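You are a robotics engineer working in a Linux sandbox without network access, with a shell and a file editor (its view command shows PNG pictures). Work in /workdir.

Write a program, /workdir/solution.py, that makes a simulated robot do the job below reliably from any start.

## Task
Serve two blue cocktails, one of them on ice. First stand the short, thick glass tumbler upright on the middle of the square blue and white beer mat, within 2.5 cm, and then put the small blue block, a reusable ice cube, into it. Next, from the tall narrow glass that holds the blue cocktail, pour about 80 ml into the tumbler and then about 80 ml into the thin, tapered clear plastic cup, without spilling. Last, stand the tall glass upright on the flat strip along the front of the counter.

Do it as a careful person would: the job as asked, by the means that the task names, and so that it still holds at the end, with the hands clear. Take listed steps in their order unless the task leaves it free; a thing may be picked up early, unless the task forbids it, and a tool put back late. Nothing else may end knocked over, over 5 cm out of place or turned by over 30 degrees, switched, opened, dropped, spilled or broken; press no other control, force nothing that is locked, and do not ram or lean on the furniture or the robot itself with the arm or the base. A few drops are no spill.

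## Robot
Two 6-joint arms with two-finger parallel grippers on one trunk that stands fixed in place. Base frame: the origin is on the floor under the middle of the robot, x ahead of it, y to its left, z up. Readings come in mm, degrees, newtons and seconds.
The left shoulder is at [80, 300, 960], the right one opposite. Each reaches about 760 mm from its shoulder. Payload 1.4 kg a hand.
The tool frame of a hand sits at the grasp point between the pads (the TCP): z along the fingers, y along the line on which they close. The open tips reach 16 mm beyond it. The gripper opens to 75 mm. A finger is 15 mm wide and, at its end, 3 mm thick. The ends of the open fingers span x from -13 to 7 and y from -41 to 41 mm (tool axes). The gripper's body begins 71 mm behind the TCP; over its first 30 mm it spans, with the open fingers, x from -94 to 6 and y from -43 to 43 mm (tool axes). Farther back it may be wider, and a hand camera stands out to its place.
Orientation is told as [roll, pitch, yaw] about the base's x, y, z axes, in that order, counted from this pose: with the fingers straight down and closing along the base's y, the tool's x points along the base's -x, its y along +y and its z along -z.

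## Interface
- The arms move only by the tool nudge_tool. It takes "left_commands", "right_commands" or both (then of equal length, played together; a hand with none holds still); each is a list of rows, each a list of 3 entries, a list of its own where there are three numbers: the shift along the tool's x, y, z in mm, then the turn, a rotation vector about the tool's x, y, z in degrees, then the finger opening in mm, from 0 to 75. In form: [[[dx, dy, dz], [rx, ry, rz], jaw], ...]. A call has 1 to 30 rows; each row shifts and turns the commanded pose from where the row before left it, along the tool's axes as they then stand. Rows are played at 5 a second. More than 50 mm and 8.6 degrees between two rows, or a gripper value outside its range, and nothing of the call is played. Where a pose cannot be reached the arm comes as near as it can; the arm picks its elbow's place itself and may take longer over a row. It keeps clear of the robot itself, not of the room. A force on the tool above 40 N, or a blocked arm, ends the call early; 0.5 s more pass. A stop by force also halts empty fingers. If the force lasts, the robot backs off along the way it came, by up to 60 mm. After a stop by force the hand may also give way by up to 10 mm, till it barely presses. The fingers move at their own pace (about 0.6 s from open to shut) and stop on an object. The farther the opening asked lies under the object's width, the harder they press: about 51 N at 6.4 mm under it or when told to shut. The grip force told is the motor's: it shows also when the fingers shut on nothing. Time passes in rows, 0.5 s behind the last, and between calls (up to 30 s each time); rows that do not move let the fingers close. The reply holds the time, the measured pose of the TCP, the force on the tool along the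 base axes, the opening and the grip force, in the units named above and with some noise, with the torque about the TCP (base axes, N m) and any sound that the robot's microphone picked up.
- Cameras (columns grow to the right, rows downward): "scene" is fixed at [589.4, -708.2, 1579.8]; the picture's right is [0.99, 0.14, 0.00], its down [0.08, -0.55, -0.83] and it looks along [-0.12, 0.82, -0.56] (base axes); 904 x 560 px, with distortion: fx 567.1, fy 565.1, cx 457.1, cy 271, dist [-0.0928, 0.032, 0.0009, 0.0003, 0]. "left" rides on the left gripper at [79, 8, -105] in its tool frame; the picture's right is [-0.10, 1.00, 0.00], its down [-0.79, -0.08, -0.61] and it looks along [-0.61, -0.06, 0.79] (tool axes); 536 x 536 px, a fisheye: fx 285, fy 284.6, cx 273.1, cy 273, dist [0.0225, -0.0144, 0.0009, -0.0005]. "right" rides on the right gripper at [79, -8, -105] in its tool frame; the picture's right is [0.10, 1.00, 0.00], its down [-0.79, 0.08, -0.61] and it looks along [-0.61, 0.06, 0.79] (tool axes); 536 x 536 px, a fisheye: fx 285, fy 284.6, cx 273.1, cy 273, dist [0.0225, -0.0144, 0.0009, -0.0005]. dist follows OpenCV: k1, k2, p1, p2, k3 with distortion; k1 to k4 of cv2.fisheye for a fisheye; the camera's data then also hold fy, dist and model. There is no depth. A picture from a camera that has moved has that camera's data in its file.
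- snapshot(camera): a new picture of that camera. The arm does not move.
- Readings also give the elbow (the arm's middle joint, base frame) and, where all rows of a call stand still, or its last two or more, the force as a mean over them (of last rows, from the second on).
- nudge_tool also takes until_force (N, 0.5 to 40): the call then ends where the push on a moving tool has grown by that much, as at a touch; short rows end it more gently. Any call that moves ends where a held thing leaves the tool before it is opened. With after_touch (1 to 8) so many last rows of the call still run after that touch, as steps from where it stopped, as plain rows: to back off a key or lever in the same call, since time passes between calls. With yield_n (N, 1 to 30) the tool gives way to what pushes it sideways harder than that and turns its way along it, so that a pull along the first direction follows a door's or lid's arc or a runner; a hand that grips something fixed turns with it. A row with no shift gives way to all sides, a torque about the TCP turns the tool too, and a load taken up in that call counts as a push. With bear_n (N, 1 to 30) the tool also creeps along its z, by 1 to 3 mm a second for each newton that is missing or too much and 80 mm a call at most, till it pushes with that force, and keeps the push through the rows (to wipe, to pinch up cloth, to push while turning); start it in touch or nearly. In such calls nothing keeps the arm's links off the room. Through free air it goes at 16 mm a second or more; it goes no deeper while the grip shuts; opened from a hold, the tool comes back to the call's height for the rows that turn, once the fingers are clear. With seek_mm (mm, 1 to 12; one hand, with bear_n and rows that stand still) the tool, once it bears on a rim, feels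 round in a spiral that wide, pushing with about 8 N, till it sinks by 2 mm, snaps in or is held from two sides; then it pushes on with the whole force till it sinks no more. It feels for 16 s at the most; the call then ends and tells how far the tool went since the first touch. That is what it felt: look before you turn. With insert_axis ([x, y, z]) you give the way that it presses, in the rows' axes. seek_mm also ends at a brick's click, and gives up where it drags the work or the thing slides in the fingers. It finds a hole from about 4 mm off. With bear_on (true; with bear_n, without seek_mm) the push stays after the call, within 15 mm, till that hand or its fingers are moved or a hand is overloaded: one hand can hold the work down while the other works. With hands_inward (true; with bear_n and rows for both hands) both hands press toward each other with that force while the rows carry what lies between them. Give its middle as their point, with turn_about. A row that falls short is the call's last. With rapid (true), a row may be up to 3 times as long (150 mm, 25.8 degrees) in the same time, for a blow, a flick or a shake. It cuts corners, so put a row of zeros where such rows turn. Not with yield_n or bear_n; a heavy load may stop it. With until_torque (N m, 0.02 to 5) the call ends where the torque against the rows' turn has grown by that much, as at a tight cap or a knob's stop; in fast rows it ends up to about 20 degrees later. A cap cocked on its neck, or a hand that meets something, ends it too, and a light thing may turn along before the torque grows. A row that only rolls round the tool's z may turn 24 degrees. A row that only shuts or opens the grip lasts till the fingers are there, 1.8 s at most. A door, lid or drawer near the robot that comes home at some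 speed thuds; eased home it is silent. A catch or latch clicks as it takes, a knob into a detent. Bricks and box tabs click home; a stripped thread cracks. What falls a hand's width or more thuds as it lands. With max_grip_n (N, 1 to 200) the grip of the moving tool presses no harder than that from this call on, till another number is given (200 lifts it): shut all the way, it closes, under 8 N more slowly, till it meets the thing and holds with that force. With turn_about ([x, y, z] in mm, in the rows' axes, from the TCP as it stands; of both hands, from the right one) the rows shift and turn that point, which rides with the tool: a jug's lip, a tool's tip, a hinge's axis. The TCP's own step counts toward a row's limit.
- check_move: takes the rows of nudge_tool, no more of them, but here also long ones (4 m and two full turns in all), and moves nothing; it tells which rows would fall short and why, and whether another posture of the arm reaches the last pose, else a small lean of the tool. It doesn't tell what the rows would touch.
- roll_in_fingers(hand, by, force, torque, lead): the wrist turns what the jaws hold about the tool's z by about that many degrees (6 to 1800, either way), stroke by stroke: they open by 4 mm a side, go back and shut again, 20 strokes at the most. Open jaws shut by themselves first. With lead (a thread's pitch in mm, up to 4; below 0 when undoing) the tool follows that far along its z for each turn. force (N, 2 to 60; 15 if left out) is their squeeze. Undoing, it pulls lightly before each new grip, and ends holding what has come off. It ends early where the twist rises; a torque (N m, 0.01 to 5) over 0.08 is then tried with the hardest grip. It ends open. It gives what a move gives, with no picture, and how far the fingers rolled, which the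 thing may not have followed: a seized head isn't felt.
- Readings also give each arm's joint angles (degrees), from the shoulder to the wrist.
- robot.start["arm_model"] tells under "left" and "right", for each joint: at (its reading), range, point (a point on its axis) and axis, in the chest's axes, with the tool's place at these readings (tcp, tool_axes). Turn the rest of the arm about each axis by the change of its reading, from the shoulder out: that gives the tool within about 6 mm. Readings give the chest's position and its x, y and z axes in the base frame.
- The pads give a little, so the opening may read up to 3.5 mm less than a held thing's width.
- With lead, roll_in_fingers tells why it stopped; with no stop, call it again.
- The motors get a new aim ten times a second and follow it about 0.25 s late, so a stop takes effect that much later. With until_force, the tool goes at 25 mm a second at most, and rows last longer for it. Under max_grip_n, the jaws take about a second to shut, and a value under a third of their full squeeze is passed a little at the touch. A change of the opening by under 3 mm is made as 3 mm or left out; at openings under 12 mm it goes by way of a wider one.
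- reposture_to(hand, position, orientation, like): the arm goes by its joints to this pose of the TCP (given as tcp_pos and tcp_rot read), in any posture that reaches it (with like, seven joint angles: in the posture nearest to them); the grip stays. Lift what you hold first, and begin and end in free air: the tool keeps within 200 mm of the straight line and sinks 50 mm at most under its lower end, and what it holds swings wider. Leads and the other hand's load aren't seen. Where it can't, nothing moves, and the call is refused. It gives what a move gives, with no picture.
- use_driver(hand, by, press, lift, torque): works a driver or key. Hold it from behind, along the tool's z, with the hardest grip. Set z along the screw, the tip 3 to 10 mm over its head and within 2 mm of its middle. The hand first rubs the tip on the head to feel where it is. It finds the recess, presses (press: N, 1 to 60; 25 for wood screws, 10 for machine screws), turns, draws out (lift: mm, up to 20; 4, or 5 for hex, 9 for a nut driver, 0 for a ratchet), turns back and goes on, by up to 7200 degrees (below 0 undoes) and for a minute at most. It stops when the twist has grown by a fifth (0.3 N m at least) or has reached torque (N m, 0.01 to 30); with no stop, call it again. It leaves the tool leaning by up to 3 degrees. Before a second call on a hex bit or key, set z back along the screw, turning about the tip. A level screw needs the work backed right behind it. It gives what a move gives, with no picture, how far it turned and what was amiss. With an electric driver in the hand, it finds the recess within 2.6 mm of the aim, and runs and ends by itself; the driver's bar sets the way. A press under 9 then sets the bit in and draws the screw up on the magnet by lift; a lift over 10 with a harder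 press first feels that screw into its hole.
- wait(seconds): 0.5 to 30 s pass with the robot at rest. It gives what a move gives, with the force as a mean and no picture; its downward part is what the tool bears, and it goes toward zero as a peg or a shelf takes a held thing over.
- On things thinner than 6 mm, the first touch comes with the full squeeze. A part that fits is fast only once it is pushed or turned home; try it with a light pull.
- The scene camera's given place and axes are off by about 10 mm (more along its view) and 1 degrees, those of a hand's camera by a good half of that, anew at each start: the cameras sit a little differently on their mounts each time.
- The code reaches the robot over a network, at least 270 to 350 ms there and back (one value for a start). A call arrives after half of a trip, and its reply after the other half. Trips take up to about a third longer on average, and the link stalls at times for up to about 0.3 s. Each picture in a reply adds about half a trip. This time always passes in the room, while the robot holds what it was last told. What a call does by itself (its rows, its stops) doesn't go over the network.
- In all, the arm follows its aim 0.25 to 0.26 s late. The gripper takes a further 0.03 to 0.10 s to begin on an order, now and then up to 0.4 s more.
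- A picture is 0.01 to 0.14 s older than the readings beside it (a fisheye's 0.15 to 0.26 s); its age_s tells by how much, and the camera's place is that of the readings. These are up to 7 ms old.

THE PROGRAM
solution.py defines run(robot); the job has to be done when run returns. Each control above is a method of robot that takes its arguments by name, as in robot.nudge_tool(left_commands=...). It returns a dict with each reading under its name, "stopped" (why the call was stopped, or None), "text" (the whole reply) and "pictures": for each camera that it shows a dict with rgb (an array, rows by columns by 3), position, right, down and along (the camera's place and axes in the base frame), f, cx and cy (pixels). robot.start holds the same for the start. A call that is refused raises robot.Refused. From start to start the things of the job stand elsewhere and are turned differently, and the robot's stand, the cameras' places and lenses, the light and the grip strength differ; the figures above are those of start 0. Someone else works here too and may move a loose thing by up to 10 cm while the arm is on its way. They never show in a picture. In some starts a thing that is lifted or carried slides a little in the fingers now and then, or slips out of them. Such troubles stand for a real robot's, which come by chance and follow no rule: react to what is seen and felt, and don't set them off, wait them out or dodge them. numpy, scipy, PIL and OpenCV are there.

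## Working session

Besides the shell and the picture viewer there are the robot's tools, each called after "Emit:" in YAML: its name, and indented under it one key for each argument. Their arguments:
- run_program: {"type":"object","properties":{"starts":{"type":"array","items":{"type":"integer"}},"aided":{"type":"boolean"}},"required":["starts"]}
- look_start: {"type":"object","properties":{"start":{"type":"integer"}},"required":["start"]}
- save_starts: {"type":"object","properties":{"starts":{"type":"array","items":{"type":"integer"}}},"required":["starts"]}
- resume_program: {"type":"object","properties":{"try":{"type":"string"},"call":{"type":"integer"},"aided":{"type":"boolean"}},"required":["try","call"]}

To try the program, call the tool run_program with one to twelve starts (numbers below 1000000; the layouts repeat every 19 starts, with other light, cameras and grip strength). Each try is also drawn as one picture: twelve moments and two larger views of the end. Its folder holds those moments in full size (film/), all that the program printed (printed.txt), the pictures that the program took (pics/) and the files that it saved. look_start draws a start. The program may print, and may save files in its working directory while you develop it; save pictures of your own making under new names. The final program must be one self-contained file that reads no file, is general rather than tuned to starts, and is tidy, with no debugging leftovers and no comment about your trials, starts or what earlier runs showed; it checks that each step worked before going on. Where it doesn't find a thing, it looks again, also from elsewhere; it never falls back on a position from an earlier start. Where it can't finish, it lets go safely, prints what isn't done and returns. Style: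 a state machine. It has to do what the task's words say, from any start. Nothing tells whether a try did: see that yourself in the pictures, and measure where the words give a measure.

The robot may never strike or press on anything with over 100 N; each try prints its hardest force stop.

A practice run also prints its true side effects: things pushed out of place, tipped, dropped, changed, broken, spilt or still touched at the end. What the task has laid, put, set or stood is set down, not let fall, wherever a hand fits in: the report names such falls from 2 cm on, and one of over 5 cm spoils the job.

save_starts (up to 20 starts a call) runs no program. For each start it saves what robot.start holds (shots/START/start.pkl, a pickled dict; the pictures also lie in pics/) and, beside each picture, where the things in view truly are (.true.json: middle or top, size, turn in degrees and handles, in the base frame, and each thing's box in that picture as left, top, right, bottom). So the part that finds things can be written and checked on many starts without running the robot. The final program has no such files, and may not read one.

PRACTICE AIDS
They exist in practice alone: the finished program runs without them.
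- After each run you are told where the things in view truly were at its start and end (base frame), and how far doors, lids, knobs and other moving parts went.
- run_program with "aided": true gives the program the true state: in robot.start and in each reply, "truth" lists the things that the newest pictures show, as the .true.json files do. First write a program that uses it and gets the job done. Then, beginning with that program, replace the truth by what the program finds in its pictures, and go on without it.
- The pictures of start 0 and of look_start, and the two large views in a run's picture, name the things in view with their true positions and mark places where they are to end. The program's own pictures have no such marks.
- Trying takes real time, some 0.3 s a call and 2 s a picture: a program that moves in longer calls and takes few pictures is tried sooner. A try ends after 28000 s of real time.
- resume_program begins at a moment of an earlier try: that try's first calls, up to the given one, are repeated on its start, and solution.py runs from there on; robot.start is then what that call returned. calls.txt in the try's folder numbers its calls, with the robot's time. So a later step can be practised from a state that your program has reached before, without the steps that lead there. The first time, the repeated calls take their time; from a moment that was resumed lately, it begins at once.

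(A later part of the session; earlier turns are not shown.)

Emit:
run_program:
  starts: [5000,5002,5003,5005,5007,5009,5011,5012,5014,5015,5017,5018]

```text
start 5000: the program ran to its end; ended at 416 s after 180 calls; force stops 0; side effects: none; picture: runs/016_start5000/film.png
truly, at the start (base frame, mm): tumbler middle [580.0, -33.0, 946.0], turned 65.0 degrees; beer mat middle [598.0, -153.0, 901.0], turned -112.0 degrees; small block middle [428.0, -219.0, 922.0], turned -167.0 degrees; tall glass middle [526.0, -380.0, 975.0], turned 35.0 degrees; plastic cup middle [700.0, -355.0, 933.0], turned -90.0 degrees; counter front strip top [510.0, 50.0, 900.0], turned -90.0 degrees; fifth lane key middle [403.0, -355.0, 775.0], slid to -0.0 (shut 0.0, open 5.0); second lane key middle [403.0, 371.0, 775.0], slid to -0.0 (shut 0.0, open 5.0); third lane key middle [403.0, 136.0, 775.0], slid to -0.0 (shut 0.0, open 5.0); fourth lane key middle [403.0, -107.0, 775.0], slid to -0.0 (shut 0.0, open 5.0); sixth lane key middle [403.0, -598.0, 775.0], slid to -0.0 (shut 0.0, open 5.0); first lane key middle [403.0, 612.0, 775.0], slid to -0.0 (shut 0.0, open 5.0); fifth cup carrier middle [701.0, -355.0, 886.0], slid to 334.8 (shut 0.0, open 335.0)
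truly, at the end (base frame, mm): tumbler middle [599.0, -154.0, 948.0], turned 70.0 degrees; beer mat middle [598.0, -153.0, 901.0], turned -112.0 degrees; tall glass middle [536.0, -419.0, 975.0], turned 28.0 degrees; plastic cup middle [701.0, -353.0, 933.0], turned -91.0 degrees; counter front strip top [510.0, 50.0, 900.0], turned -90.0 degrees; fifth lane key middle [403.0, -355.0, 775.0], slid to -0.0 (shut 0.0, open 5.0); second lane key middle [403.0, 371.0, 775.0], slid to -0.0 (shut 0.0, open 5.0); sixth lane key middle [403.0, -598.0, 775.0], slid to -0.0 (shut 0.0, open 5.0); third lane key middle [403.0, 136.0, 775.0], slid to -0.0 (shut 0.0, open 5.0); first lane key middle [403.0, 612.0, 775.0], slid to -0.0 (shut 0.0, open 5.0); fourth lane key middle [403.0, -107.0, 775.0], slid to -0.0 (shut 0.0, open 5.0); fifth cup carrier middle [701.0, -355.0, 886.0], slid to 334.8 (shut 0.0, open 335.0)
truly, parts that move: fifth lane key slides from 0 (shut) to 5 (open) mm: -0 at the start, -0 to -0 on the way, -0 at the end; second lane key slides from 0 (shut) to 5 (open) mm: -0 at the start, -0 to -0 on the way, -0 at the end; third lane key slides from 0 (shut) to 5 (open) mm: -0 at the start, -0 to -0 on the way, -0 at the end; fourth lane key slides from 0 (shut) to 5 (open) mm: -0 at the start, -0 to -0 on the way, -0 at the end; sixth lane key slides from 0 (shut) to 5 (open) mm: -0 at the start, -0 to -0 on the way, -0 at the end; first lane key slides from 0 (shut) to 5 (open) mm: -0 at the start, -0 to -0 on the way, -0 at the end; fifth cup carrier slides from 0 (shut) to 335 (open) mm: 334.8 at the start, 334.8 to 334.8 on the way, 334.8 at the end; fourth cup carrier slides from 0 (shut) to 319 (open) mm: 0 at the start, 0 to 0 on the way, 0 at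 the end
Poured into the tumbler: 86 ml
Poured into the cup: 79 ml

start 5002: the program ran to its end; ended at 323 s after 136 calls; force stops 0; side effects: none; picture: runs/016_start5002/film.png
truly, at the start (base frame, mm): tumbler middle [589.0, 22.0, 946.0], turned 175.0 degrees; beer mat middle [449.0, -241.0, 901.0], turned 87.0 degrees; small block middle [454.0, -112.0, 922.0], turned -47.0 degrees; tall glass middle [621.0, -466.0, 975.0], turned 131.0 degrees; plastic cup middle [700.0, -305.0, 933.0], turned -90.0 degrees; counter front strip top [510.0, 100.0, 900.0], turned -90.0 degrees; fifth lane key middle [403.0, -305.0, 775.0], slid to -0.0 (shut 0.0, open 5.0); third lane key middle [403.0, 186.0, 775.0], slid to -0.0 (shut 0.0, open 5.0); second lane key middle [403.0, 421.0, 775.0], slid to -0.0 (shut 0.0, open 5.0); fourth lane key middle [403.0, -57.0, 775.0], slid to -0.0 (shut 0.0, open 5.0); sixth lane key middle [403.0, -548.0, 775.0], slid to -0.0 (shut 0.0, open 5.0); first lane key middle [403.0, 662.0, 775.0], slid to -0.0 (shut 0.0, open 5.0); fifth cup carrier middle [701.0, -305.0, 886.0], slid to 334.8 (shut 0.0, open 335.0)
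truly, at the end (base frame, mm): tumbler middle [445.0, -242.0, 948.0], turned 167.0 degrees; beer mat middle [450.0, -241.0, 901.0], turned 86.0 degrees; small block middle [445.0, -242.0, 936.0], turned -81.0 degrees; tall glass middle [547.0, -111.0, 975.0], turned 126.0 degrees; plastic cup middle [700.0, -308.0, 933.0], turned -90.0 degrees; counter front strip top [510.0, 100.0, 900.0], turned -90.0 degrees; fifth lane key middle [403.0, -305.0, 775.0], slid to -0.0 (shut 0.0, open 5.0); second lane key middle [403.0, 421.0, 775.0], slid to -0.0 (shut 0.0, open 5.0); third lane key middle [403.0, 186.0, 775.0], slid to -0.0 (shut 0.0, open 5.0); sixth lane key middle [403.0, -548.0, 775.0], slid to -0.0 (shut 0.0, open 5.0); first lane key middle [403.0, 662.0, 775.0], slid to -0.0 (shut 0.0, open 5.0); fifth cup carrier middle [701.0, -305.0, 886.0], slid to 334.8 (shut 0.0, open 335.0); fourth lane key middle [403.0, -57.0, 775.0], slid to -0.0 (shut 0.0, open 5.0)
truly, parts that move: fifth lane key slides from 0 (shut) to 5 (open) mm: -0 at the start, -0 to -0 on the way, -0 at the end; third lane key slides from 0 (shut) to 5 (open) mm: -0 at the start, -0 to -0 on the way, -0 at the end; second lane key slides from 0 (shut) to 5 (open) mm: -0 at the start, -0 to -0 on the way, -0 at the end; fourth lane key slides from 0 (shut) to 5 (open) mm: -0 at the start, -0 to -0 on the way, -0 at the end; sixth lane key slides from 0 (shut) to 5 (open) mm: -0 at the start, -0 to -0 on the way, -0 at the end; first lane key slides from 0 (shut) to 5 (open) mm: -0 at the start, -0 to -0 on the way, -0 at the end; fifth cup carrier slides from 0 (shut) to 335 (open) mm: 334.8 at the start, 334.8 to 334.8 on the way, 334.8 at the end; fourth cup carrier slides from 0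 (shut) to 319 (open) mm: 0 at the start, 0 to 0 on the way, 0 at the end
Poured into the tumbler: 87 ml
Poured into the cup: 80 ml

start 5003: the program ran to its end; ended at 336 s after 145 calls; force stops 0; side effects: none; picture: runs/016_start5003/film.png
truly, at the start (base frame, mm): tumbler middle [580.0, 238.0, 946.0], turned -51.0 degrees; beer mat middle [621.0, -45.0, 901.0], turned 125.0 degrees; small block middle [460.0, 74.0, 922.0], turned 81.0 degrees; tall glass middle [505.0, -168.0, 975.0], turned 85.0 degrees; plastic cup middle [700.0, -205.0, 933.0], turned -90.0 degrees; counter front strip top [510.0, 200.0, 900.0], turned -90.0 degrees; third lane key middle [403.0, 286.0, 775.0], slid to -0.0 (shut 0.0, open 5.0); fifth lane key middle [403.0, -205.0, 775.0], slid to -0.0 (shut 0.0, open 5.0); sixth lane key middle [403.0, -448.0, 775.0], slid to -0.0 (shut 0.0, open 5.0); second lane key middle [403.0, 521.0, 775.0], slid to -0.0 (shut 0.0, open 5.0); fourth lane key middle [403.0, 43.0, 775.0], slid to -0.0 (shut 0.0, open 5.0); fifth cup carrier middle [701.0, -205.0, 886.0], slid to 334.8 (shut 0.0, open 335.0)
truly, at the end (base frame, mm): tumbler middle [626.0, -45.0, 948.0], turned -112.0 degrees; beer mat middle [622.0, -45.0, 901.0], turned 126.0 degrees; tall glass middle [550.0, -289.0, 975.0], turned 77.0 degrees; plastic cup middle [701.0, -203.0, 933.0], turned -90.0 degrees; counter front strip top [510.0, 200.0, 900.0], turned -90.0 degrees; sixth lane key middle [403.0, -448.0, 775.0], slid to -0.0 (shut 0.0, open 5.0); fifth lane key middle [403.0, -205.0, 775.0], slid to -0.0 (shut 0.0, open 5.0); fifth cup carrier middle [701.0, -205.0, 886.0], slid to 334.8 (shut 0.0, open 335.0)
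truly, parts that move: third lane key slides from 0 (shut) to 5 (open) mm: -0 at the start, -0 to -0 on the way, -0 at the end; fifth lane key slides from 0 (shut) to 5 (open) mm: -0 at the start, -0 to -0 on the way, -0 at the end; sixth lane key slides from 0 (shut) to 5 (open) mm: -0 at the start, -0 to -0 on the way, -0 at the end; second lane key slides from 0 (shut) to 5 (open) mm: -0 at the start, -0 to -0 on the way, -0 at the end; fourth lane key slides from 0 (shut) to 5 (open) mm: -0 at the start, -0 to -0 on the way, -0 at the end; fifth cup carrier slides from 0 (shut) to 335 (open) mm: 334.8 at the start, 334.8 to 334.8 on the way, 334.8 at the end; third cup carrier slides from 0 (shut) to 318 (open) mm: 0 at the start, 0 to 0 on the way, 0 at the end; fourth cup carrier slides from 0 (shut) to 319 (open) mm: 0 at the start, 0 to 0 on the way, 0 at the end
Poured into the tumbler: 78 ml
Poured into the cup: 78 ml

start 5005: the program ran to its end; ended at 415 s after 173 calls; force stops 0; side effects: none; picture: runs/016_start5005/film.png
truly, at the start (base frame, mm): tumbler middle [507.0, 293.0, 946.0], turned -108.0 degrees; beer mat middle [625.0, 74.0, 901.0], turned -111.0 degrees; small block middle [405.0, 222.0, 922.0], turned -81.0 degrees; tall glass middle [517.0, -165.0, 975.0], turned 86.0 degrees; plastic cup middle [700.0, -305.0, 933.0], turned -90.0 degrees; counter front strip top [510.0, 100.0, 900.0], turned -90.0 degrees; fifth lane key middle [403.0, -305.0, 775.0], slid to -0.0 (shut 0.0, open 5.0); second lane key middle [403.0, 421.0, 775.0], slid to -0.0 (shut 0.0, open 5.0); third lane key middle [403.0, 186.0, 775.0], slid to -0.0 (shut 0.0, open 5.0); fourth lane key middle [403.0, -57.0, 775.0], slid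 to -0.0 (shut 0.0, open 5.0); sixth lane key middle [403.0, -548.0, 775.0], slid to -0.0 (shut 0.0, open 5.0); first lane key middle [403.0, 662.0, 775.0], slid to -0.0 (shut 0.0, open 5.0); fifth cup carrier middle [701.0, -305.0, 886.0], slid to 334.8 (shut 0.0, open 335.0)
truly, at the end (base frame, mm): tumbler middle [622.0, 77.0, 948.0], turned -149.0 degrees; beer mat middle [625.0, 74.0, 901.0], turned -111.0 degrees; small block middle [623.0, 77.0, 936.0], turned -109.0 degrees; tall glass middle [546.0, -379.0, 975.0], turned 92.0 degrees; plastic cup middle [701.0, -303.0, 933.0], turned -90.0 degrees; counter front strip top [510.0, 100.0, 900.0], turned -90.0 degrees; fifth lane key middle [403.0, -305.0, 775.0], slid to -0.0 (shut 0.0, open 5.0); second lane key middle [403.0, 421.0, 775.0], slid to -0.0 (shut 0.0, open 5.0); sixth lane key middle [403.0, -548.0, 775.0], slid to -0.0 (shut 0.0, open 5.0); third lane key middle [403.0, 186.0, 775.0], slid to -0.0 (shut 0.0, open 5.0); fourth lane key middle [403.0, -57.0, 775.0], slid to -0.0 (shut 0.0, open 5.0); first lane key middle [403.0, 662.0, 775.0], slid to -0.0 (shut 0.0, open 5.0); fifth cup carrier middle [701.0, -305.0, 886.0], slid to 334.8 (shut 0.0, open 335.0)
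truly, parts that move: fifth lane key slides from 0 (shut) to 5 (open) mm: -0 at the start, -0 to -0 on the way, -0 at the end; second lane key slides from 0 (shut) to 5 (open) mm: -0 at the start, -0 to -0 on the way, -0 at the end; third lane key slides from 0 (shut) to 5 (open) mm: -0 at the start, -0 to -0 on the way, -0 at the end; fourth lane key slides from 0 (shut) to 5 (open) mm: -0 at the start, -0 to -0 on the way, -0 at the end; sixth lane key slides from 0 (shut) to 5 (open) mm: -0 at the start, -0 to -0 on the way, -0 at the end; first lane key slides from 0 (shut) to 5 (open) mm: -0 at the start, -0 to -0 on the way, -0 at the end; fifth cup carrier slides from 0 (shut) to 335 (open) mm: 334.8 at the start, 334.8 to 334.8 on the way, 334.8 at the end; third cup carrier slides from 0 (shut) to 318 (open) mm: 0 at the start, 0 to 0 on the way, 0 at the end
Poured into the tumbler: 76 ml
Poured into the cup: 78 ml

start 5007: the program ran to its end; ended at 361 s after 161 calls; force stops 0; side effects: none; picture: runs/016_start5007/film.png
truly, at the start (base frame, mm): tumbler middle [600.0, 243.0, 946.0], turned -43.0 degrees; beer mat middle [543.0, 113.0, 901.0], turned 174.0 degrees; small block middle [436.0, 240.0, 922.0], turned -60.0 degrees; tall glass middle [420.0, -33.0, 975.0], turned 103.0 degrees; plastic cup middle [700.0, -305.0, 933.0], turned -90.0 degrees; counter front strip top [510.0, 100.0, 900.0], turned -90.0 degrees; fifth lane key middle [403.0, -305.0, 775.0], slid to -0.0 (shut 0.0, open 5.0); third lane key middle [403.0, 186.0, 775.0], slid to -0.0 (shut 0.0, open 5.0); second lane key middle [403.0, 421.0, 775.0], slid to -0.0 (shut 0.0, open 5.0); fourth lane key middle [403.0, -57.0, 775.0], slid to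 -0.0 (shut 0.0, open 5.0); sixth lane key middle [403.0, -548.0, 775.0], slid to -0.0 (shut 0.0, open 5.0); first lane key middle [403.0, 662.0, 775.0], slid to -0.0 (shut 0.0, open 5.0); fifth cup carrier middle [701.0, -305.0, 886.0], slid to 334.8 (shut 0.0, open 335.0)
truly, at the end (base frame, mm): tumbler middle [545.0, 114.0, 948.0], turned -62.0 degrees; beer mat middle [543.0, 113.0, 901.0], turned 174.0 degrees; small block middle [545.0, 113.0, 936.0], turned -24.0 degrees; tall glass middle [524.0, -245.0, 975.0], turned 114.0 degrees; plastic cup middle [701.0, -307.0, 933.0], turned -95.0 degrees; counter front strip top [510.0, 100.0, 900.0], turned -90.0 degrees; fifth lane key middle [403.0, -305.0, 775.0], slid to -0.0 (shut 0.0, open 5.0); sixth lane key middle [403.0, -548.0, 775.0], slid to -0.0 (shut 0.0, open 5.0); third lane key middle [403.0, 186.0, 775.0], slid to -0.0 (shut 0.0, open 5.0); fifth cup carrier middle [701.0, -305.0, 886.0], slid to 334.8 (shut 0.0, open 335.0); fourth lane key middle [403.0, -57.0, 775.0], slid to -0.0 (shut 0.0, open 5.0)
truly, parts that move: fifth lane key slides from 0 (shut) to 5 (open) mm: -0 at the start, -0 to -0 on the way, -0 at the end; third lane key slides from 0 (shut) to 5 (open) mm: -0 at the start, -0 to -0 on the way, -0 at the end; second lane key slides from 0 (shut) to 5 (open) mm: -0 at the start, -0 to -0 on the way, -0 at the end; fourth lane key slides from 0 (shut) to 5 (open) mm: -0 at the start, -0 to -0 on the way, -0 at the end; sixth lane key slides from 0 (shut) to 5 (open) mm: -0 at the start, -0 to -0 on the way, -0 at the end; first lane key slides from 0 (shut) to 5 (open) mm: -0 at the start, -0 to -0 on the way, -0 at the end; fifth cup carrier slides from 0 (shut) to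 335 (open) mm: 334.8 at the start, 334.8 to 334.8 on the way, 334.8 at the end; third cup carrier slides from 0 (shut) to 318 (open) mm: 0 at the start, 0 to 0 on the way, 0 at the end
Setback: the left hand was stopped: stopped in row 8 (left hand): the held thing left the tool; the commanded pose is now the measured one
Poured into the tumbler: 80 ml
Poured into the cup: 79 ml

start 5009: the program ran to its end; ended at 320 s after 138 calls; force stops 0; side effects: none; picture: runs/016_start5009/film.png
truly, at the start (base frame, mm): tumbler middle [458.0, 192.0, 946.0], turned -11.0 degrees; beer mat middle [497.0, -107.0, 901.0], turned -93.0 degrees; small block middle [454.0, 39.0, 922.0], turned 146.0 degrees; tall glass middle [491.0, -251.0, 975.0], turned 2.0 degrees; plastic cup middle [700.0, -255.0, 933.0], turned -90.0 degrees; counter front strip top [510.0, 150.0, 900.0], turned -90.0 degrees; fifth lane key middle [403.0, -255.0, 775.0], slid to -0.0 (shut 0.0, open 5.0); third lane key middle [403.0, 236.0, 775.0], slid to -0.0 (shut 0.0, open 5.0); second lane key middle [403.0, 471.0, 775.0], slid to -0.0 (shut 0.0, open 5.0); sixth lane key middle [403.0, -498.0, 775.0], slid to -0.0 (shut 0.0, open 5.0); fourth lane key middle [403.0, -7.0, 775.0], slid to -0.0 (shut 0.0, open 5.0); fifth cup carrier middle [701.0, -255.0, 886.0], slid to 334.8 (shut 0.0, open 335.0); first lane key middle [403.0, 712.0, 775.0], slid to -0.0 (shut 0.0, open 5.0)
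truly, at the end (base frame, mm): tumbler middle [495.0, -109.0, 948.0], turned -83.0 degrees; beer mat middle [497.0, -107.0, 901.0], turned -93.0 degrees; tall glass middle [499.0, -323.0, 975.0], turned -16.0 degrees; plastic cup middle [701.0, -253.0, 933.0], turned -90.0 degrees; counter front strip top [510.0, 150.0, 900.0], turned -90.0 degrees; fifth lane key middle [403.0, -255.0, 775.0], slid to -0.0 (shut 0.0, open 5.0); sixth lane key middle [403.0, -498.0, 775.0], slid to -0.0 (shut 0.0, open 5.0); fifth cup carrier middle [701.0, -255.0, 886.0], slid to 334.8 (shut 0.0, open 335.0)
truly, parts that move: fifth lane key slides from 0 (shut) to 5 (open) mm: -0 at the start, -0 to -0 on the way, -0 at the end; third lane key slides from 0 (shut) to 5 (open) mm: -0 at the start, -0 to -0 on the way, -0 at the end; second lane key slides from 0 (shut) to 5 (open) mm: -0 at the start, -0 to -0 on the way, -0 at the end; sixth lane key slides from 0 (shut) to 5 (open) mm: -0 at the start, -0 to -0 on the way, -0 at the end; fourth lane key slides from 0 (shut) to 5 (open) mm: -0 at the start, -0 to -0 on the way, -0 at the end; fifth cup carrier slides from 0 (shut) to 335 (open) mm: 334.8 at the start, 334.8 to 334.8 on the way, 334.8 at the end; first lane key slides from 0 (shut) to 5 (open) mm: -0 at the start, -0 to -0 on the way, -0 at the end; sixth cup carrier slides from 0 (shut) to 377 (open) mm: 0 at the start, 0 to 0 on the way, 0 at the end
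Poured into the tumbler: 83 ml
Poured into the cup: 79 ml

start 5011: the program ran to its end; ended at 566 s after 241 calls; force stops 0; side effects: none; picture: runs/016_start5011/film.png
truly, at the start (base frame, mm): tumbler middle [604.0, 99.0, 946.0], turned 27.0 degrees; beer mat middle [509.0, -51.0, 901.0], turned 177.0 degrees; small block middle [421.0, 172.0, 922.0], turned 21.0 degrees; tall glass middle [422.0, -181.0, 975.0], turned 113.0 degrees; plastic cup middle [700.0, -205.0, 933.0], turned -90.0 degrees; counter front strip top [510.0, 200.0, 900.0], turned -90.0 degrees; third lane key middle [403.0, 286.0, 775.0], slid to -0.0 (shut 0.0, open 5.0); fifth lane key middle [403.0, -205.0, 775.0], slid to -0.0 (shut 0.0, open 5.0); sixth lane key middle [403.0, -448.0, 775.0], slid to -0.0 (shut 0.0, open 5.0); second lane key middle [403.0, 521.0, 775.0], slid to -0.0 (shut 0.0, open 5.0); fourth lane key middle [403.0, 43.0, 775.0], slid to -0.0 (shut 0.0, open 5.0); fifth cup carrier middle [701.0, -205.0, 886.0], slid to 334.8 (shut 0.0, open 335.0)
truly, at the end (base frame, mm): tumbler middle [508.0, -51.0, 948.0], turned -14.0 degrees; beer mat middle [509.0, -51.0, 901.0], turned 177.0 degrees; small block middle [508.0, -51.0, 936.0], turned 53.0 degrees; tall glass middle [514.0, -299.0, 975.0], turned 106.0 degrees; plastic cup middle [701.0, -203.0, 933.0], turned -91.0 degrees; counter front strip top [510.0, 200.0, 900.0], turned -90.0 degrees; sixth lane key middle [403.0, -448.0, 775.0], slid to -0.0 (shut 0.0, open 5.0); fifth lane key middle [403.0, -205.0, 775.0], slid to -0.0 (shut 0.0, open 5.0); fifth cup carrier middle [701.0, -205.0, 886.0], slid to 334.8 (shut 0.0, open 335.0); fourth lane key middle [403.0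, 43.0, 775.0], slid to -0.0 (shut 0.0, open 5.0)
truly, parts that move: third lane key slides from 0 (shut) to 5 (open) mm: -0 at the start, -0 to -0 on the way, -0 at the end; fifth lane key slides from 0 (shut) to 5 (open) mm: -0 at the start, -0 to -0 on the way, -0 at the end; sixth lane key slides from 0 (shut) to 5 (open) mm: -0 at the start, -0 to -0 on the way, -0 at the end; second lane key slides from 0 (shut) to 5 (open) mm: -0 at the start, -0 to -0 on the way, -0 at the end; fourth lane key slides from 0 (shut) to 5 (open) mm: -0 at the start, -0 to -0 on the way, -0 at the end; fifth cup carrier slides from 0 (shut) to 335 (open) mm: 334.8 at the start, 334.8 to 334.8 on the way, 334.8 at the end; fourth cup carrier slides from 0 (shut) to 319 (open) mm: 0 at the start, 0 to 0 on the way, 0 at the end; sixth cup carrier slides from 0 (shut) to 377 (open) mm: 0 at the start, 0 to 0 on the way, 0 at the end
Setback: the right hand was stopped: stopped in row 15 (right hand): the held thing left the tool; the commanded pose is now the measured one
Poured into the tumbler: 81 ml
Poured into the cup: 83 ml

start 5012: the program ran to its end; ended at 476 s after 207 calls; force stops 0; side effects: none; picture: runs/016_start5012/film.png
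truly, at the start (base frame, mm): tumbler middle [602.0, 187.0, 946.0], turned 28.0 degrees; beer mat middle [597.0, 12.0, 901.0], turned -176.0 degrees; small block middle [476.0, 92.0, 922.0], turned -26.0 degrees; tall glass middle [459.0, -1.0, 975.0], turned 139.0 degrees; plastic cup middle [700.0, -305.0, 933.0], turned -90.0 degrees; counter front strip top [510.0, 100.0, 900.0], turned -90.0 degrees; fifth lane key middle [403.0, -305.0, 775.0], slid to -0.0 (shut 0.0, open 5.0); third lane key middle [403.0, 186.0, 775.0], slid to -0.0 (shut 0.0, open 5.0); second lane key middle [403.0, 421.0, 775.0], slid to -0.0 (shut 0.0, open 5.0); fourth lane key middle [403.0, -57.0, 775.0], slid to -0.0 (shut 0.0, open 5.0); sixth lane key middle [403.0, -548.0, 775.0], slid to -0.0 (shut 0.0, open 5.0); first lane key middle [403.0, 662.0, 775.0], slid to -0.0 (shut 0.0, open 5.0); fifth cup carrier middle [701.0, -305.0, 886.0], slid to 334.8 (shut 0.0, open 335.0)
truly, at the end (base frame, mm): tumbler middle [602.0, 10.0, 948.0], turned -14.0 degrees; beer mat middle [597.0, 12.0, 901.0], turned -176.0 degrees; tall glass middle [533.0, -238.0, 975.0], turned 163.0 degrees; plastic cup middle [701.0, -307.0, 933.0], turned -93.0 degrees; counter front strip top [510.0, 100.0, 900.0], turned -90.0 degrees; fifth lane key middle [403.0, -305.0, 775.0], slid to -0.0 (shut 0.0, open 5.0); sixth lane key middle [403.0, -548.0, 775.0], slid to -0.0 (shut 0.0, open 5.0); fifth cup carrier middle [701.0, -305.0, 886.0], slid to 334.8 (shut 0.0, open 335.0); fourth lane key middle [403.0, -57.0, 775.0], slid to -0.0 (shut 0.0, open 5.0)
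truly, parts that move: fifth lane key slides from 0 (shut) to 5 (open) mm: -0 at the start, -0 to -0 on the way, -0 at the end; third lane key slides from 0 (shut) to 5 (open) mm: -0 at the start, -0 to -0 on the way, -0 at the end; second lane key slides from 0 (shut) to 5 (open) mm: -0 at the start, -0 to -0 on the way, -0 at the end; fourth lane key slides from 0 (shut) to 5 (open) mm: -0 at the start, -0 to -0 on the way, -0 at the end; sixth lane key slides from 0 (shut) to 5 (open) mm: -0 at the start, -0 to -0 on the way, -0 at the end; first lane key slides from 0 (shut) to 5 (open) mm: -0 at the start, -0 to -0 on the way, -0 at the end; fifth cup carrier slides from 0 (shut) to 335 (open) mm: 334.8 at the start, 334.8 to 334.8 on the way, 334.8 at the end; third cup carrier slides from 0 (shut) to 318 (open) mm: 0 at the start, 0 to 0 on the way, 0 at the end
Poured into the tumbler: 89 ml
Poured into the cup: 78 ml

start 5014: the program ran to its end; ended at 310 s after 138 calls; force stops 0; side effects: none; picture: runs/016_start5014/film.png
truly, at the start (base frame, mm): tumbler middle [484.0, 73.0, 946.0], turned -66.0 degrees; beer mat middle [435.0, -233.0, 901.0], turned -106.0 degrees; small block middle [461.0, -112.0, 922.0], turned -123.0 degrees; tall glass middle [522.0, -380.0, 975.0], turned 81.0 degrees; plastic cup middle [700.0, -355.0, 933.0], turned -90.0 degrees; counter front strip top [510.0, 50.0, 900.0], turned -90.0 degrees; fifth lane key middle [403.0, -355.0, 775.0], slid to -0.0 (shut 0.0, open 5.0); second lane key middle [403.0, 371.0, 775.0], slid to -0.0 (shut 0.0, open 5.0); third lane key middle [403.0, 136.0, 775.0], slid to -0.0 (shut 0.0, open 5.0); fourth lane key middle [403.0, -107.0, 775.0], slid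 to -0.0 (shut 0.0, open 5.0); sixth lane key middle [403.0, -598.0, 775.0], slid to -0.0 (shut 0.0, open 5.0); first lane key middle [403.0, 612.0, 775.0], slid to -0.0 (shut 0.0, open 5.0); fifth cup carrier middle [701.0, -355.0, 886.0], slid to 334.8 (shut 0.0, open 335.0)
truly, at the end (base frame, mm): tumbler middle [437.0, -233.0, 948.0], turned -69.0 degrees; beer mat middle [435.0, -233.0, 901.0], turned -106.0 degrees; small block middle [437.0, -233.0, 936.0], turned -80.0 degrees; tall glass middle [499.0, -421.0, 975.0], turned 61.0 degrees; plastic cup middle [701.0, -353.0, 933.0], turned -91.0 degrees; counter front strip top [510.0, 50.0, 900.0], turned -90.0 degrees; fifth lane key middle [403.0, -355.0, 775.0], slid to -0.0 (shut 0.0, open 5.0); sixth lane key middle [403.0, -598.0, 775.0], slid to -0.0 (shut 0.0, open 5.0); third lane key middle [403.0, 136.0, 775.0], slid to -0.0 (shut 0.0, open 5.0); fourth lane key middle [403.0, -107.0, 775.0], slid to -0.0 (shut 0.0, open 5.0); fifth cup carrier middle [701.0, -355.0, 886.0], slid to 334.8 (shut 0.0, open 335.0)
truly, parts that move: fifth lane key slides from 0 (shut) to 5 (open) mm: -0 at the start, -0 to -0 on the way, -0 at the end; second lane key slides from 0 (shut) to 5 (open) mm: -0 at the start, -0 to -0 on the way, -0 at the end; third lane key slides from 0 (shut) to 5 (open) mm: -0 at the start, -0 to -0 on the way, -0 at the end; fourth lane key slides from 0 (shut) to 5 (open) mm: -0 at the start, -0 to -0 on the way, -0 at the end; sixth lane key slides from 0 (shut) to 5 (open) mm: -0 at the start, -0 to -0 on the way, -0 at the end; first lane key slides from 0 (shut) to 5 (open) mm: -0 at the start, -0 to -0 on the way, -0 at the end; fifth cup carrier slides from 0 (shut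) to 335 (open) mm: 334.8 at the start, 334.8 to 334.8 on the way, 334.8 at the end; sixth cup carrier slides from 0 (shut) to 377 (open) mm: 0 at the start, 0 to 0 on the way, 0 at the end
Poured into the tumbler: 77 ml
Poured into the cup: 81 ml

start 5015: the program ran to its end; ended at 309 s after 138 calls; force stops 0; side effects: none; picture: runs/016_start5015/film.png
truly, at the start (base frame, mm): tumbler middle [485.0, 86.0, 946.0], turned 155.0 degrees; beer mat middle [596.0, -48.0, 901.0], turned 105.0 degrees; small block middle [426.0, -49.0, 922.0], turned 56.0 degrees; tall glass middle [570.0, -196.0, 975.0], turned 93.0 degrees; plastic cup middle [700.0, -305.0, 933.0], turned -90.0 degrees; counter front strip top [510.0, 100.0, 900.0], turned -90.0 degrees; fifth lane key middle [403.0, -305.0, 775.0], slid to -0.0 (shut 0.0, open 5.0); third lane key middle [403.0, 186.0, 775.0], slid to -0.0 (shut 0.0, open 5.0); second lane key middle [403.0, 421.0, 775.0], slid to -0.0 (shut 0.0, open 5.0); fourth lane key middle [403.0, -57.0, 775.0], slid to -0.0 (shut 0.0, open 5.0); sixth lane key middle [403.0, -548.0, 775.0], slid to -0.0 (shut 0.0, open 5.0); first lane key middle [403.0, 662.0, 775.0], slid to -0.0 (shut 0.0, open 5.0); fifth cup carrier middle [701.0, -305.0, 886.0], slid to 334.8 (shut 0.0, open 335.0)
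truly, at the end (base frame, mm): tumbler middle [590.0, -55.0, 948.0], turned 150.0 degrees; beer mat middle [596.0, -48.0, 901.0], turned 105.0 degrees; small block middle [590.0, -54.0, 936.0], turned 26.0 degrees; tall glass middle [538.0, -244.0, 975.0], turned 81.0 degrees; plastic cup middle [701.0, -307.0, 933.0], turned -90.0 degrees; counter front strip top [510.0, 100.0, 900.0], turned -90.0 degrees; fifth lane key middle [403.0, -305.0, 775.0], slid to -0.0 (shut 0.0, open 5.0); second lane key middle [403.0, 421.0, 775.0], slid to -0.0 (shut 0.0, open 5.0); sixth lane key middle [403.0, -548.0, 775.0], slid to -0.0 (shut 0.0, open 5.0); third lane key middle [403.0, 186.0, 775.0], slid to -0.0 (shut 0.0, open 5.0); fifth cup carrier middle [701.0, -305.0, 886.0], slid to 334.8 (shut 0.0, open 335.0); first lane key middle [403.0, 662.0, 775.0], slid to -0.0 (shut 0.0, open 5.0); fourth lane key middle [403.0, -57.0, 775.0], slid to -0.0 (shut 0.0, open 5.0)
truly, parts that move: fifth lane key slides from 0 (shut) to 5 (open) mm: -0 at the start, -0 to -0 on the way, -0 at the end; third lane key slides from 0 (shut) to 5 (open) mm: -0 at the start, -0 to -0 on the way, -0 at the end; second lane key slides from 0 (shut) to 5 (open) mm: -0 at the start, -0 to -0 on the way, -0 at the end; fourth lane key slides from 0 (shut) to 5 (open) mm: -0 at the start, -0 to -0 on the way, -0 at the end; sixth lane key slides from 0 (shut) to 5 (open) mm: -0 at the start, -0 to -0 on the way, -0 at the end; first lane key slides from 0 (shut) to 5 (open) mm: -0 at the start, -0 to -0 on the way, -0 at the end; fifth cup carrier slides from 0 (shut) to 335 (open) mm: 334.8 at the start, 334.8 to 334.8 on the way, 334.8 at the end; fourth cup carrier slides from 0 (shut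) to 319 (open) mm: 0 at the start, 0 to 0 on the way, 0 at the end
Poured into the tumbler: 85 ml
Poured into the cup: 79 ml

start 5017: the program ran to its end; ended at 383 s after 170 calls; force stops 0; side effects: none; picture: runs/016_start5017/film.png
truly, at the start (base frame, mm): tumbler middle [538.0, 125.0, 946.0], turned -54.0 degrees; beer mat middle [560.0, -88.0, 901.0], turned -93.0 degrees; small block middle [466.0, -113.0, 922.0], turned -47.0 degrees; tall glass middle [478.0, -308.0, 975.0], turned 36.0 degrees; plastic cup middle [700.0, -255.0, 933.0], turned -90.0 degrees; counter front strip top [510.0, 150.0, 900.0], turned -90.0 degrees; fifth lane key middle [403.0, -255.0, 775.0], slid to -0.0 (shut 0.0, open 5.0); third lane key middle [403.0, 236.0, 775.0], slid to -0.0 (shut 0.0, open 5.0); second lane key middle [403.0, 471.0, 775.0], slid to -0.0 (shut 0.0, open 5.0); fourth lane key middle [403.0, -7.0, 775.0], slid to -0.0 (shut 0.0, open 5.0); sixth lane key middle [403.0, -498.0, 775.0], slid to -0.0 (shut 0.0, open 5.0); fifth cup carrier middle [701.0, -255.0, 886.0], slid to 334.8 (shut 0.0, open 335.0); first lane key middle [403.0, 712.0, 775.0], slid to -0.0 (shut 0.0, open 5.0)
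truly, at the end (base frame, mm): tumbler middle [565.0, -94.0, 948.0], turned -95.0 degrees; beer mat middle [560.0, -88.0, 901.0], turned -94.0 degrees; small block middle [566.0, -94.0, 936.0], turned -67.0 degrees; tall glass middle [532.0, -330.0, 975.0], turned 0.0 degrees; plastic cup middle [701.0, -253.0, 933.0], turned -90.0 degrees; counter front strip top [510.0, 150.0, 900.0], turned -90.0 degrees; fifth lane key middle [403.0, -255.0, 775.0], slid to -0.0 (shut 0.0, open 5.0); sixth lane key middle [403.0, -498.0, 775.0], slid to -0.0 (shut 0.0, open 5.0); fifth cup carrier middle [701.0, -255.0, 886.0], slid to 334.8 (shut 0.0, open 335.0)
truly, parts that move: fifth lane key slides from 0 (shut) to 5 (open) mm: -0 at the start, -0 to -0 on the way, -0 at the end; third lane key slides from 0 (shut) to 5 (open) mm: -0 at the start, -0 to -0 on the way, -0 at the end; second lane key slides from 0 (shut) to 5 (open) mm: -0 at the start, -0 to -0 on the way, -0 at the end; fourth lane key slides from 0 (shut) to 5 (open) mm: -0 at the start, -0 to -0 on the way, -0 at the end; sixth lane key slides from 0 (shut) to 5 (open) mm: -0 at the start, -0 to -0 on the way, -0 at the end; fifth cup carrier slides from 0 (shut) to 335 (open) mm: 334.8 at the start, 334.8 to 334.8 on the way, 334.8 at the end; first lane key slides from 0 (shut) to 5 (open) mm: -0 at the start, -0 to -0 on the way, -0 at the end; sixth cup carrier slides from 0 (shut) to 377 (open) mm: 0 at the start, 0 to 0 on the way, 0 at the end
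Poured into the tumbler: 77 ml
Poured into the cup: 78 ml

start 5018: the program ran to its end; ended at 549 s after 231 calls; force stops 0; side effects: none; picture: runs/016_start5018/film.png
truly, at the start (base frame, mm): tumbler middle [594.0, -20.0, 946.0], turned 172.0 degrees; beer mat middle [561.0, -169.0, 901.0], turned -99.0 degrees; small block middle [414.0, 22.0, 922.0], turned 89.0 degrees; tall glass middle [466.0, -213.0, 975.0], turned 96.0 degrees; plastic cup middle [700.0, -305.0, 933.0], turned -90.0 degrees; counter front strip top [510.0, 100.0, 900.0], turned -90.0 degrees; fifth lane key middle [403.0, -305.0, 775.0], slid to -0.0 (shut 0.0, open 5.0); third lane key middle [403.0, 186.0, 775.0], slid to -0.0 (shut 0.0, open 5.0); second lane key middle [403.0, 421.0, 775.0], slid to -0.0 (shut 0.0, open 5.0); fourth lane key middle [403.0, -57.0, 775.0], slid to -0.0 (shut 0.0, open 5.0); sixth lane key middle [403.0, -548.0, 775.0], slid to -0.0 (shut 0.0, open 5.0); first lane key middle [403.0, 662.0, 775.0], slid to -0.0 (shut 0.0, open 5.0); fifth cup carrier middle [701.0, -305.0, 886.0], slid to 334.8 (shut 0.0, open 335.0)
truly, at the end (base frame, mm): tumbler middle [558.0, -166.0, 948.0], turned 112.0 degrees; beer mat middle [561.0, -169.0, 901.0], turned -99.0 degrees; small block middle [558.0, -166.0, 936.0], turned 48.0 degrees; tall glass middle [527.0, -386.0, 975.0], turned 93.0 degrees; plastic cup middle [701.0, -303.0, 933.0], turned -91.0 degrees; counter front strip top [510.0, 100.0, 900.0], turned -90.0 degrees; fifth lane key middle [403.0, -305.0, 775.0], slid to -0.0 (shut 0.0, open 5.0); second lane key middle [403.0, 421.0, 775.0], slid to -0.0 (shut 0.0, open 5.0); sixth lane key middle [403.0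, -548.0, 775.0], slid to -0.0 (shut 0.0, open 5.0); third lane key middle [403.0, 186.0, 775.0], slid to -0.0 (shut 0.0, open 5.0); first lane key middle [403.0, 662.0, 775.0], slid to -0.0 (shut 0.0, open 5.0); fifth cup carrier middle [701.0, -305.0, 886.0], slid to 334.8 (shut 0.0, open 335.0); fourth lane key middle [403.0, -57.0, 775.0], slid to -0.0 (shut 0.0, open 5.0)
truly, parts that move: fifth lane key slides from 0 (shut) to 5 (open) mm: -0 at the start, -0 to -0 on the way, -0 at the end; third lane key slides from 0 (shut) to 5 (open) mm: -0 at the start, -0 to -0 on the way, -0 at the end; second lane key slides from 0 (shut) to 5 (open) mm: -0 at the start, -0 to -0 on the way, -0 at the end; fourth lane key slides from 0 (shut) to 5 (open) mm: -0 at the start, -0 to -0 on the way, -0 at the end; sixth lane key slides from 0 (shut) to 5 (open) mm: -0 at the start, -0 to -0 on the way, -0 at the end; first lane key slides from 0 (shut) to 5 (open) mm: -0 at the start, -0 to -0 on the way, -0 at the end; fifth cup carrier slides from 0 (shut) to 335 (open) mm: 334.8 at the start, 334.8 to 334.8 on the way, 334.8 at the end; sixth cup carrier slides from 0 (shut) to 377 (open) mm: 0 at the start, 0 to 0 on the way, 0 at the end
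Setback: the right hand was stopped: stopped in row 10 (right hand): the arm was blocked; the commanded pose is now the measured one
Poured into the tumbler: 73 ml
Poured into the cup: 83 ml
```

```bash
cd /workdir && python3 dev/ends.py runs/016_start*
```

```text
(no output)
```

View /tmp/a.png

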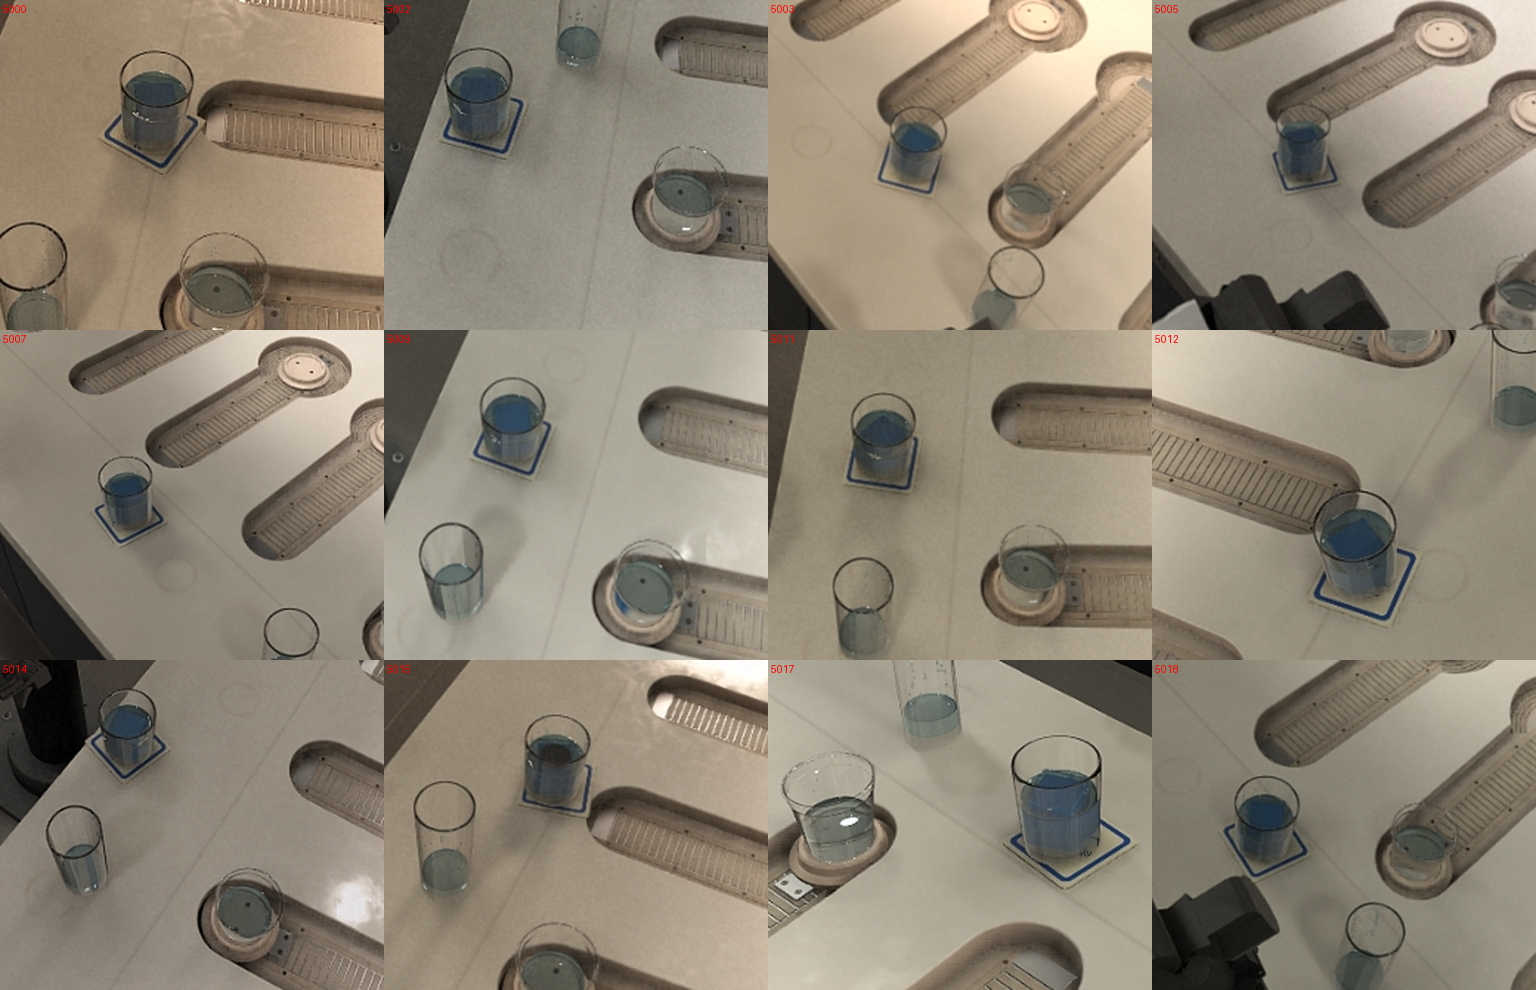

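View /workdir/runs/016_start5011/film.png

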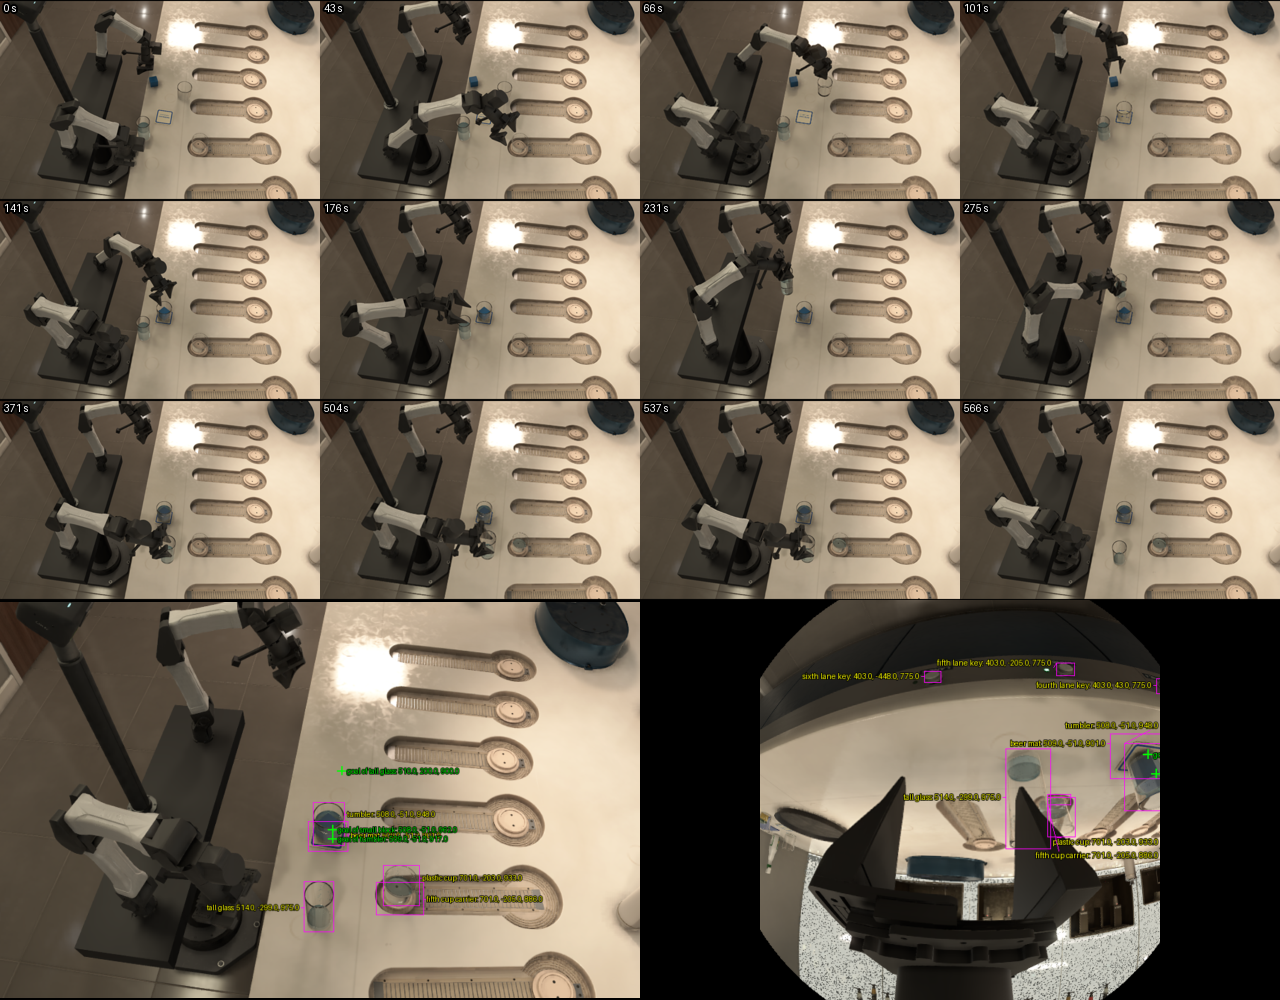

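View /workdir/runs/016_start5018/film.png

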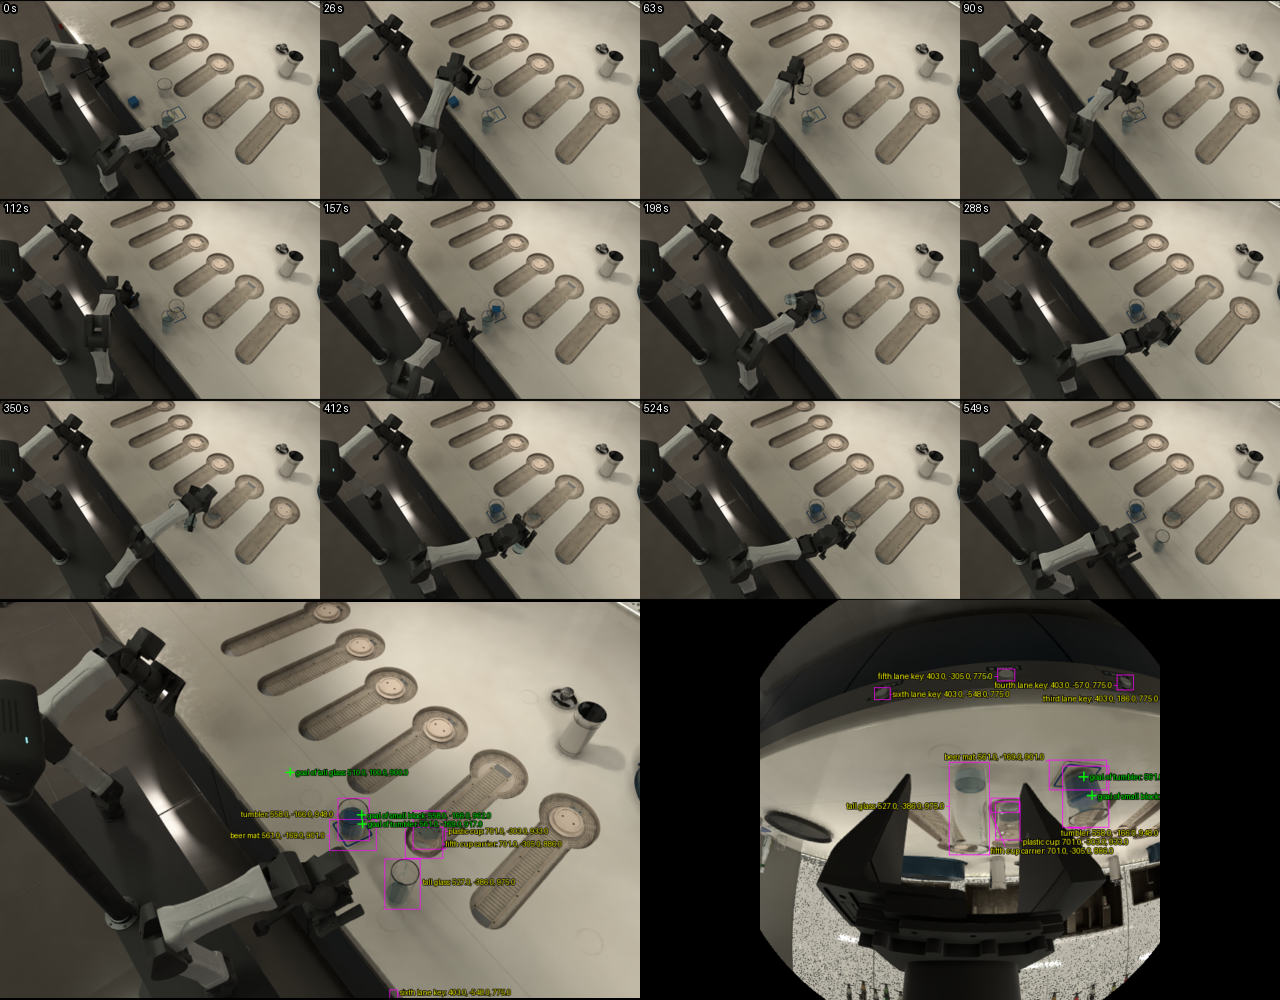

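```bash
cd /workdir && for s in 5007 5011 5018; do echo -n "$s: "; grep "reposture\|wait" runs/016_start$s/calls.txt | awk '{printf "%s@%s%s ", $1,$2,substr($4,1,1)}'; echo; done; (python3 dev/replay2.py runs/016_start500* > /tmp/f1.txt 2>&1 & python3 dev/replay2.py runs/016_start501* > /tmp/f2.txt 2>&1; wait); cat /tmp/f1.txt /tmp/f2.txt
```

```text
5007: 35@74.8r 36@76.1w 114@227.5w 124@256.5w 135@291.8w 146@324.3w 
5011: 84@170.2r 85@171.6w 149@313.8w 163@351.7w 204@460.8w 214@493.5w 226@528.9w 
5018: 98@205.2w 108@234.4w 118@266.8w 170@395.8r 171@397.2w 217@515.8w 
5000 200-161=39 (piv 3.0 sl 1) | 160-129=31 (piv 5.1 sl 1) | 129-113=16 | 119-64=54 | 64-41=23
5002 206-165=42 | 161-120=42 | 118-62=56 | 62-38=24
5003 206-133=73 | 133-117=16 | 119-57=62 | 58-42=16
5005 189-138=50 (piv -0.9 sl 6) | 140-111=29 | 112-52=60 | 53-32=21
5007 197-140=56 | 140-119=21 (piv 0.7 sl 2) | 121-71=49 | 68-39=29
5009 206-149=57 | 149-124=25 | 126-77=49 | 76-46=30
5011 200-162=38 (piv 9.0 sl 6) | 162-118=44 (piv 4.0 sl 0) | 117-60=58 | 61-49=12 (piv 3.1 sl -6) | 47-31=16 (piv 1.1 sl 1)
5012 202-144=58 | 145-134=10 (piv 6.6 sl 3) | 131-109=23 (piv 1.7 sl 4) | 112-55=57 (piv 3.2 sl 0) | 55-28=27
5014 202-147=55 | 147-124=23 | 125-61=64 | 60-43=17
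5015 183-132=52 | 133-107=26 | 108-57=51 | 57-30=27
5017 200-150=50 | 147-124=23 | 125-66=59 (piv 0.7 sl 3) | 65-43=23
5018 200-145=56 | 146-128=18 | 129-96=33 (piv 3.7 sl 10) | 96-52=44 (piv 2.0 sl 2)
```

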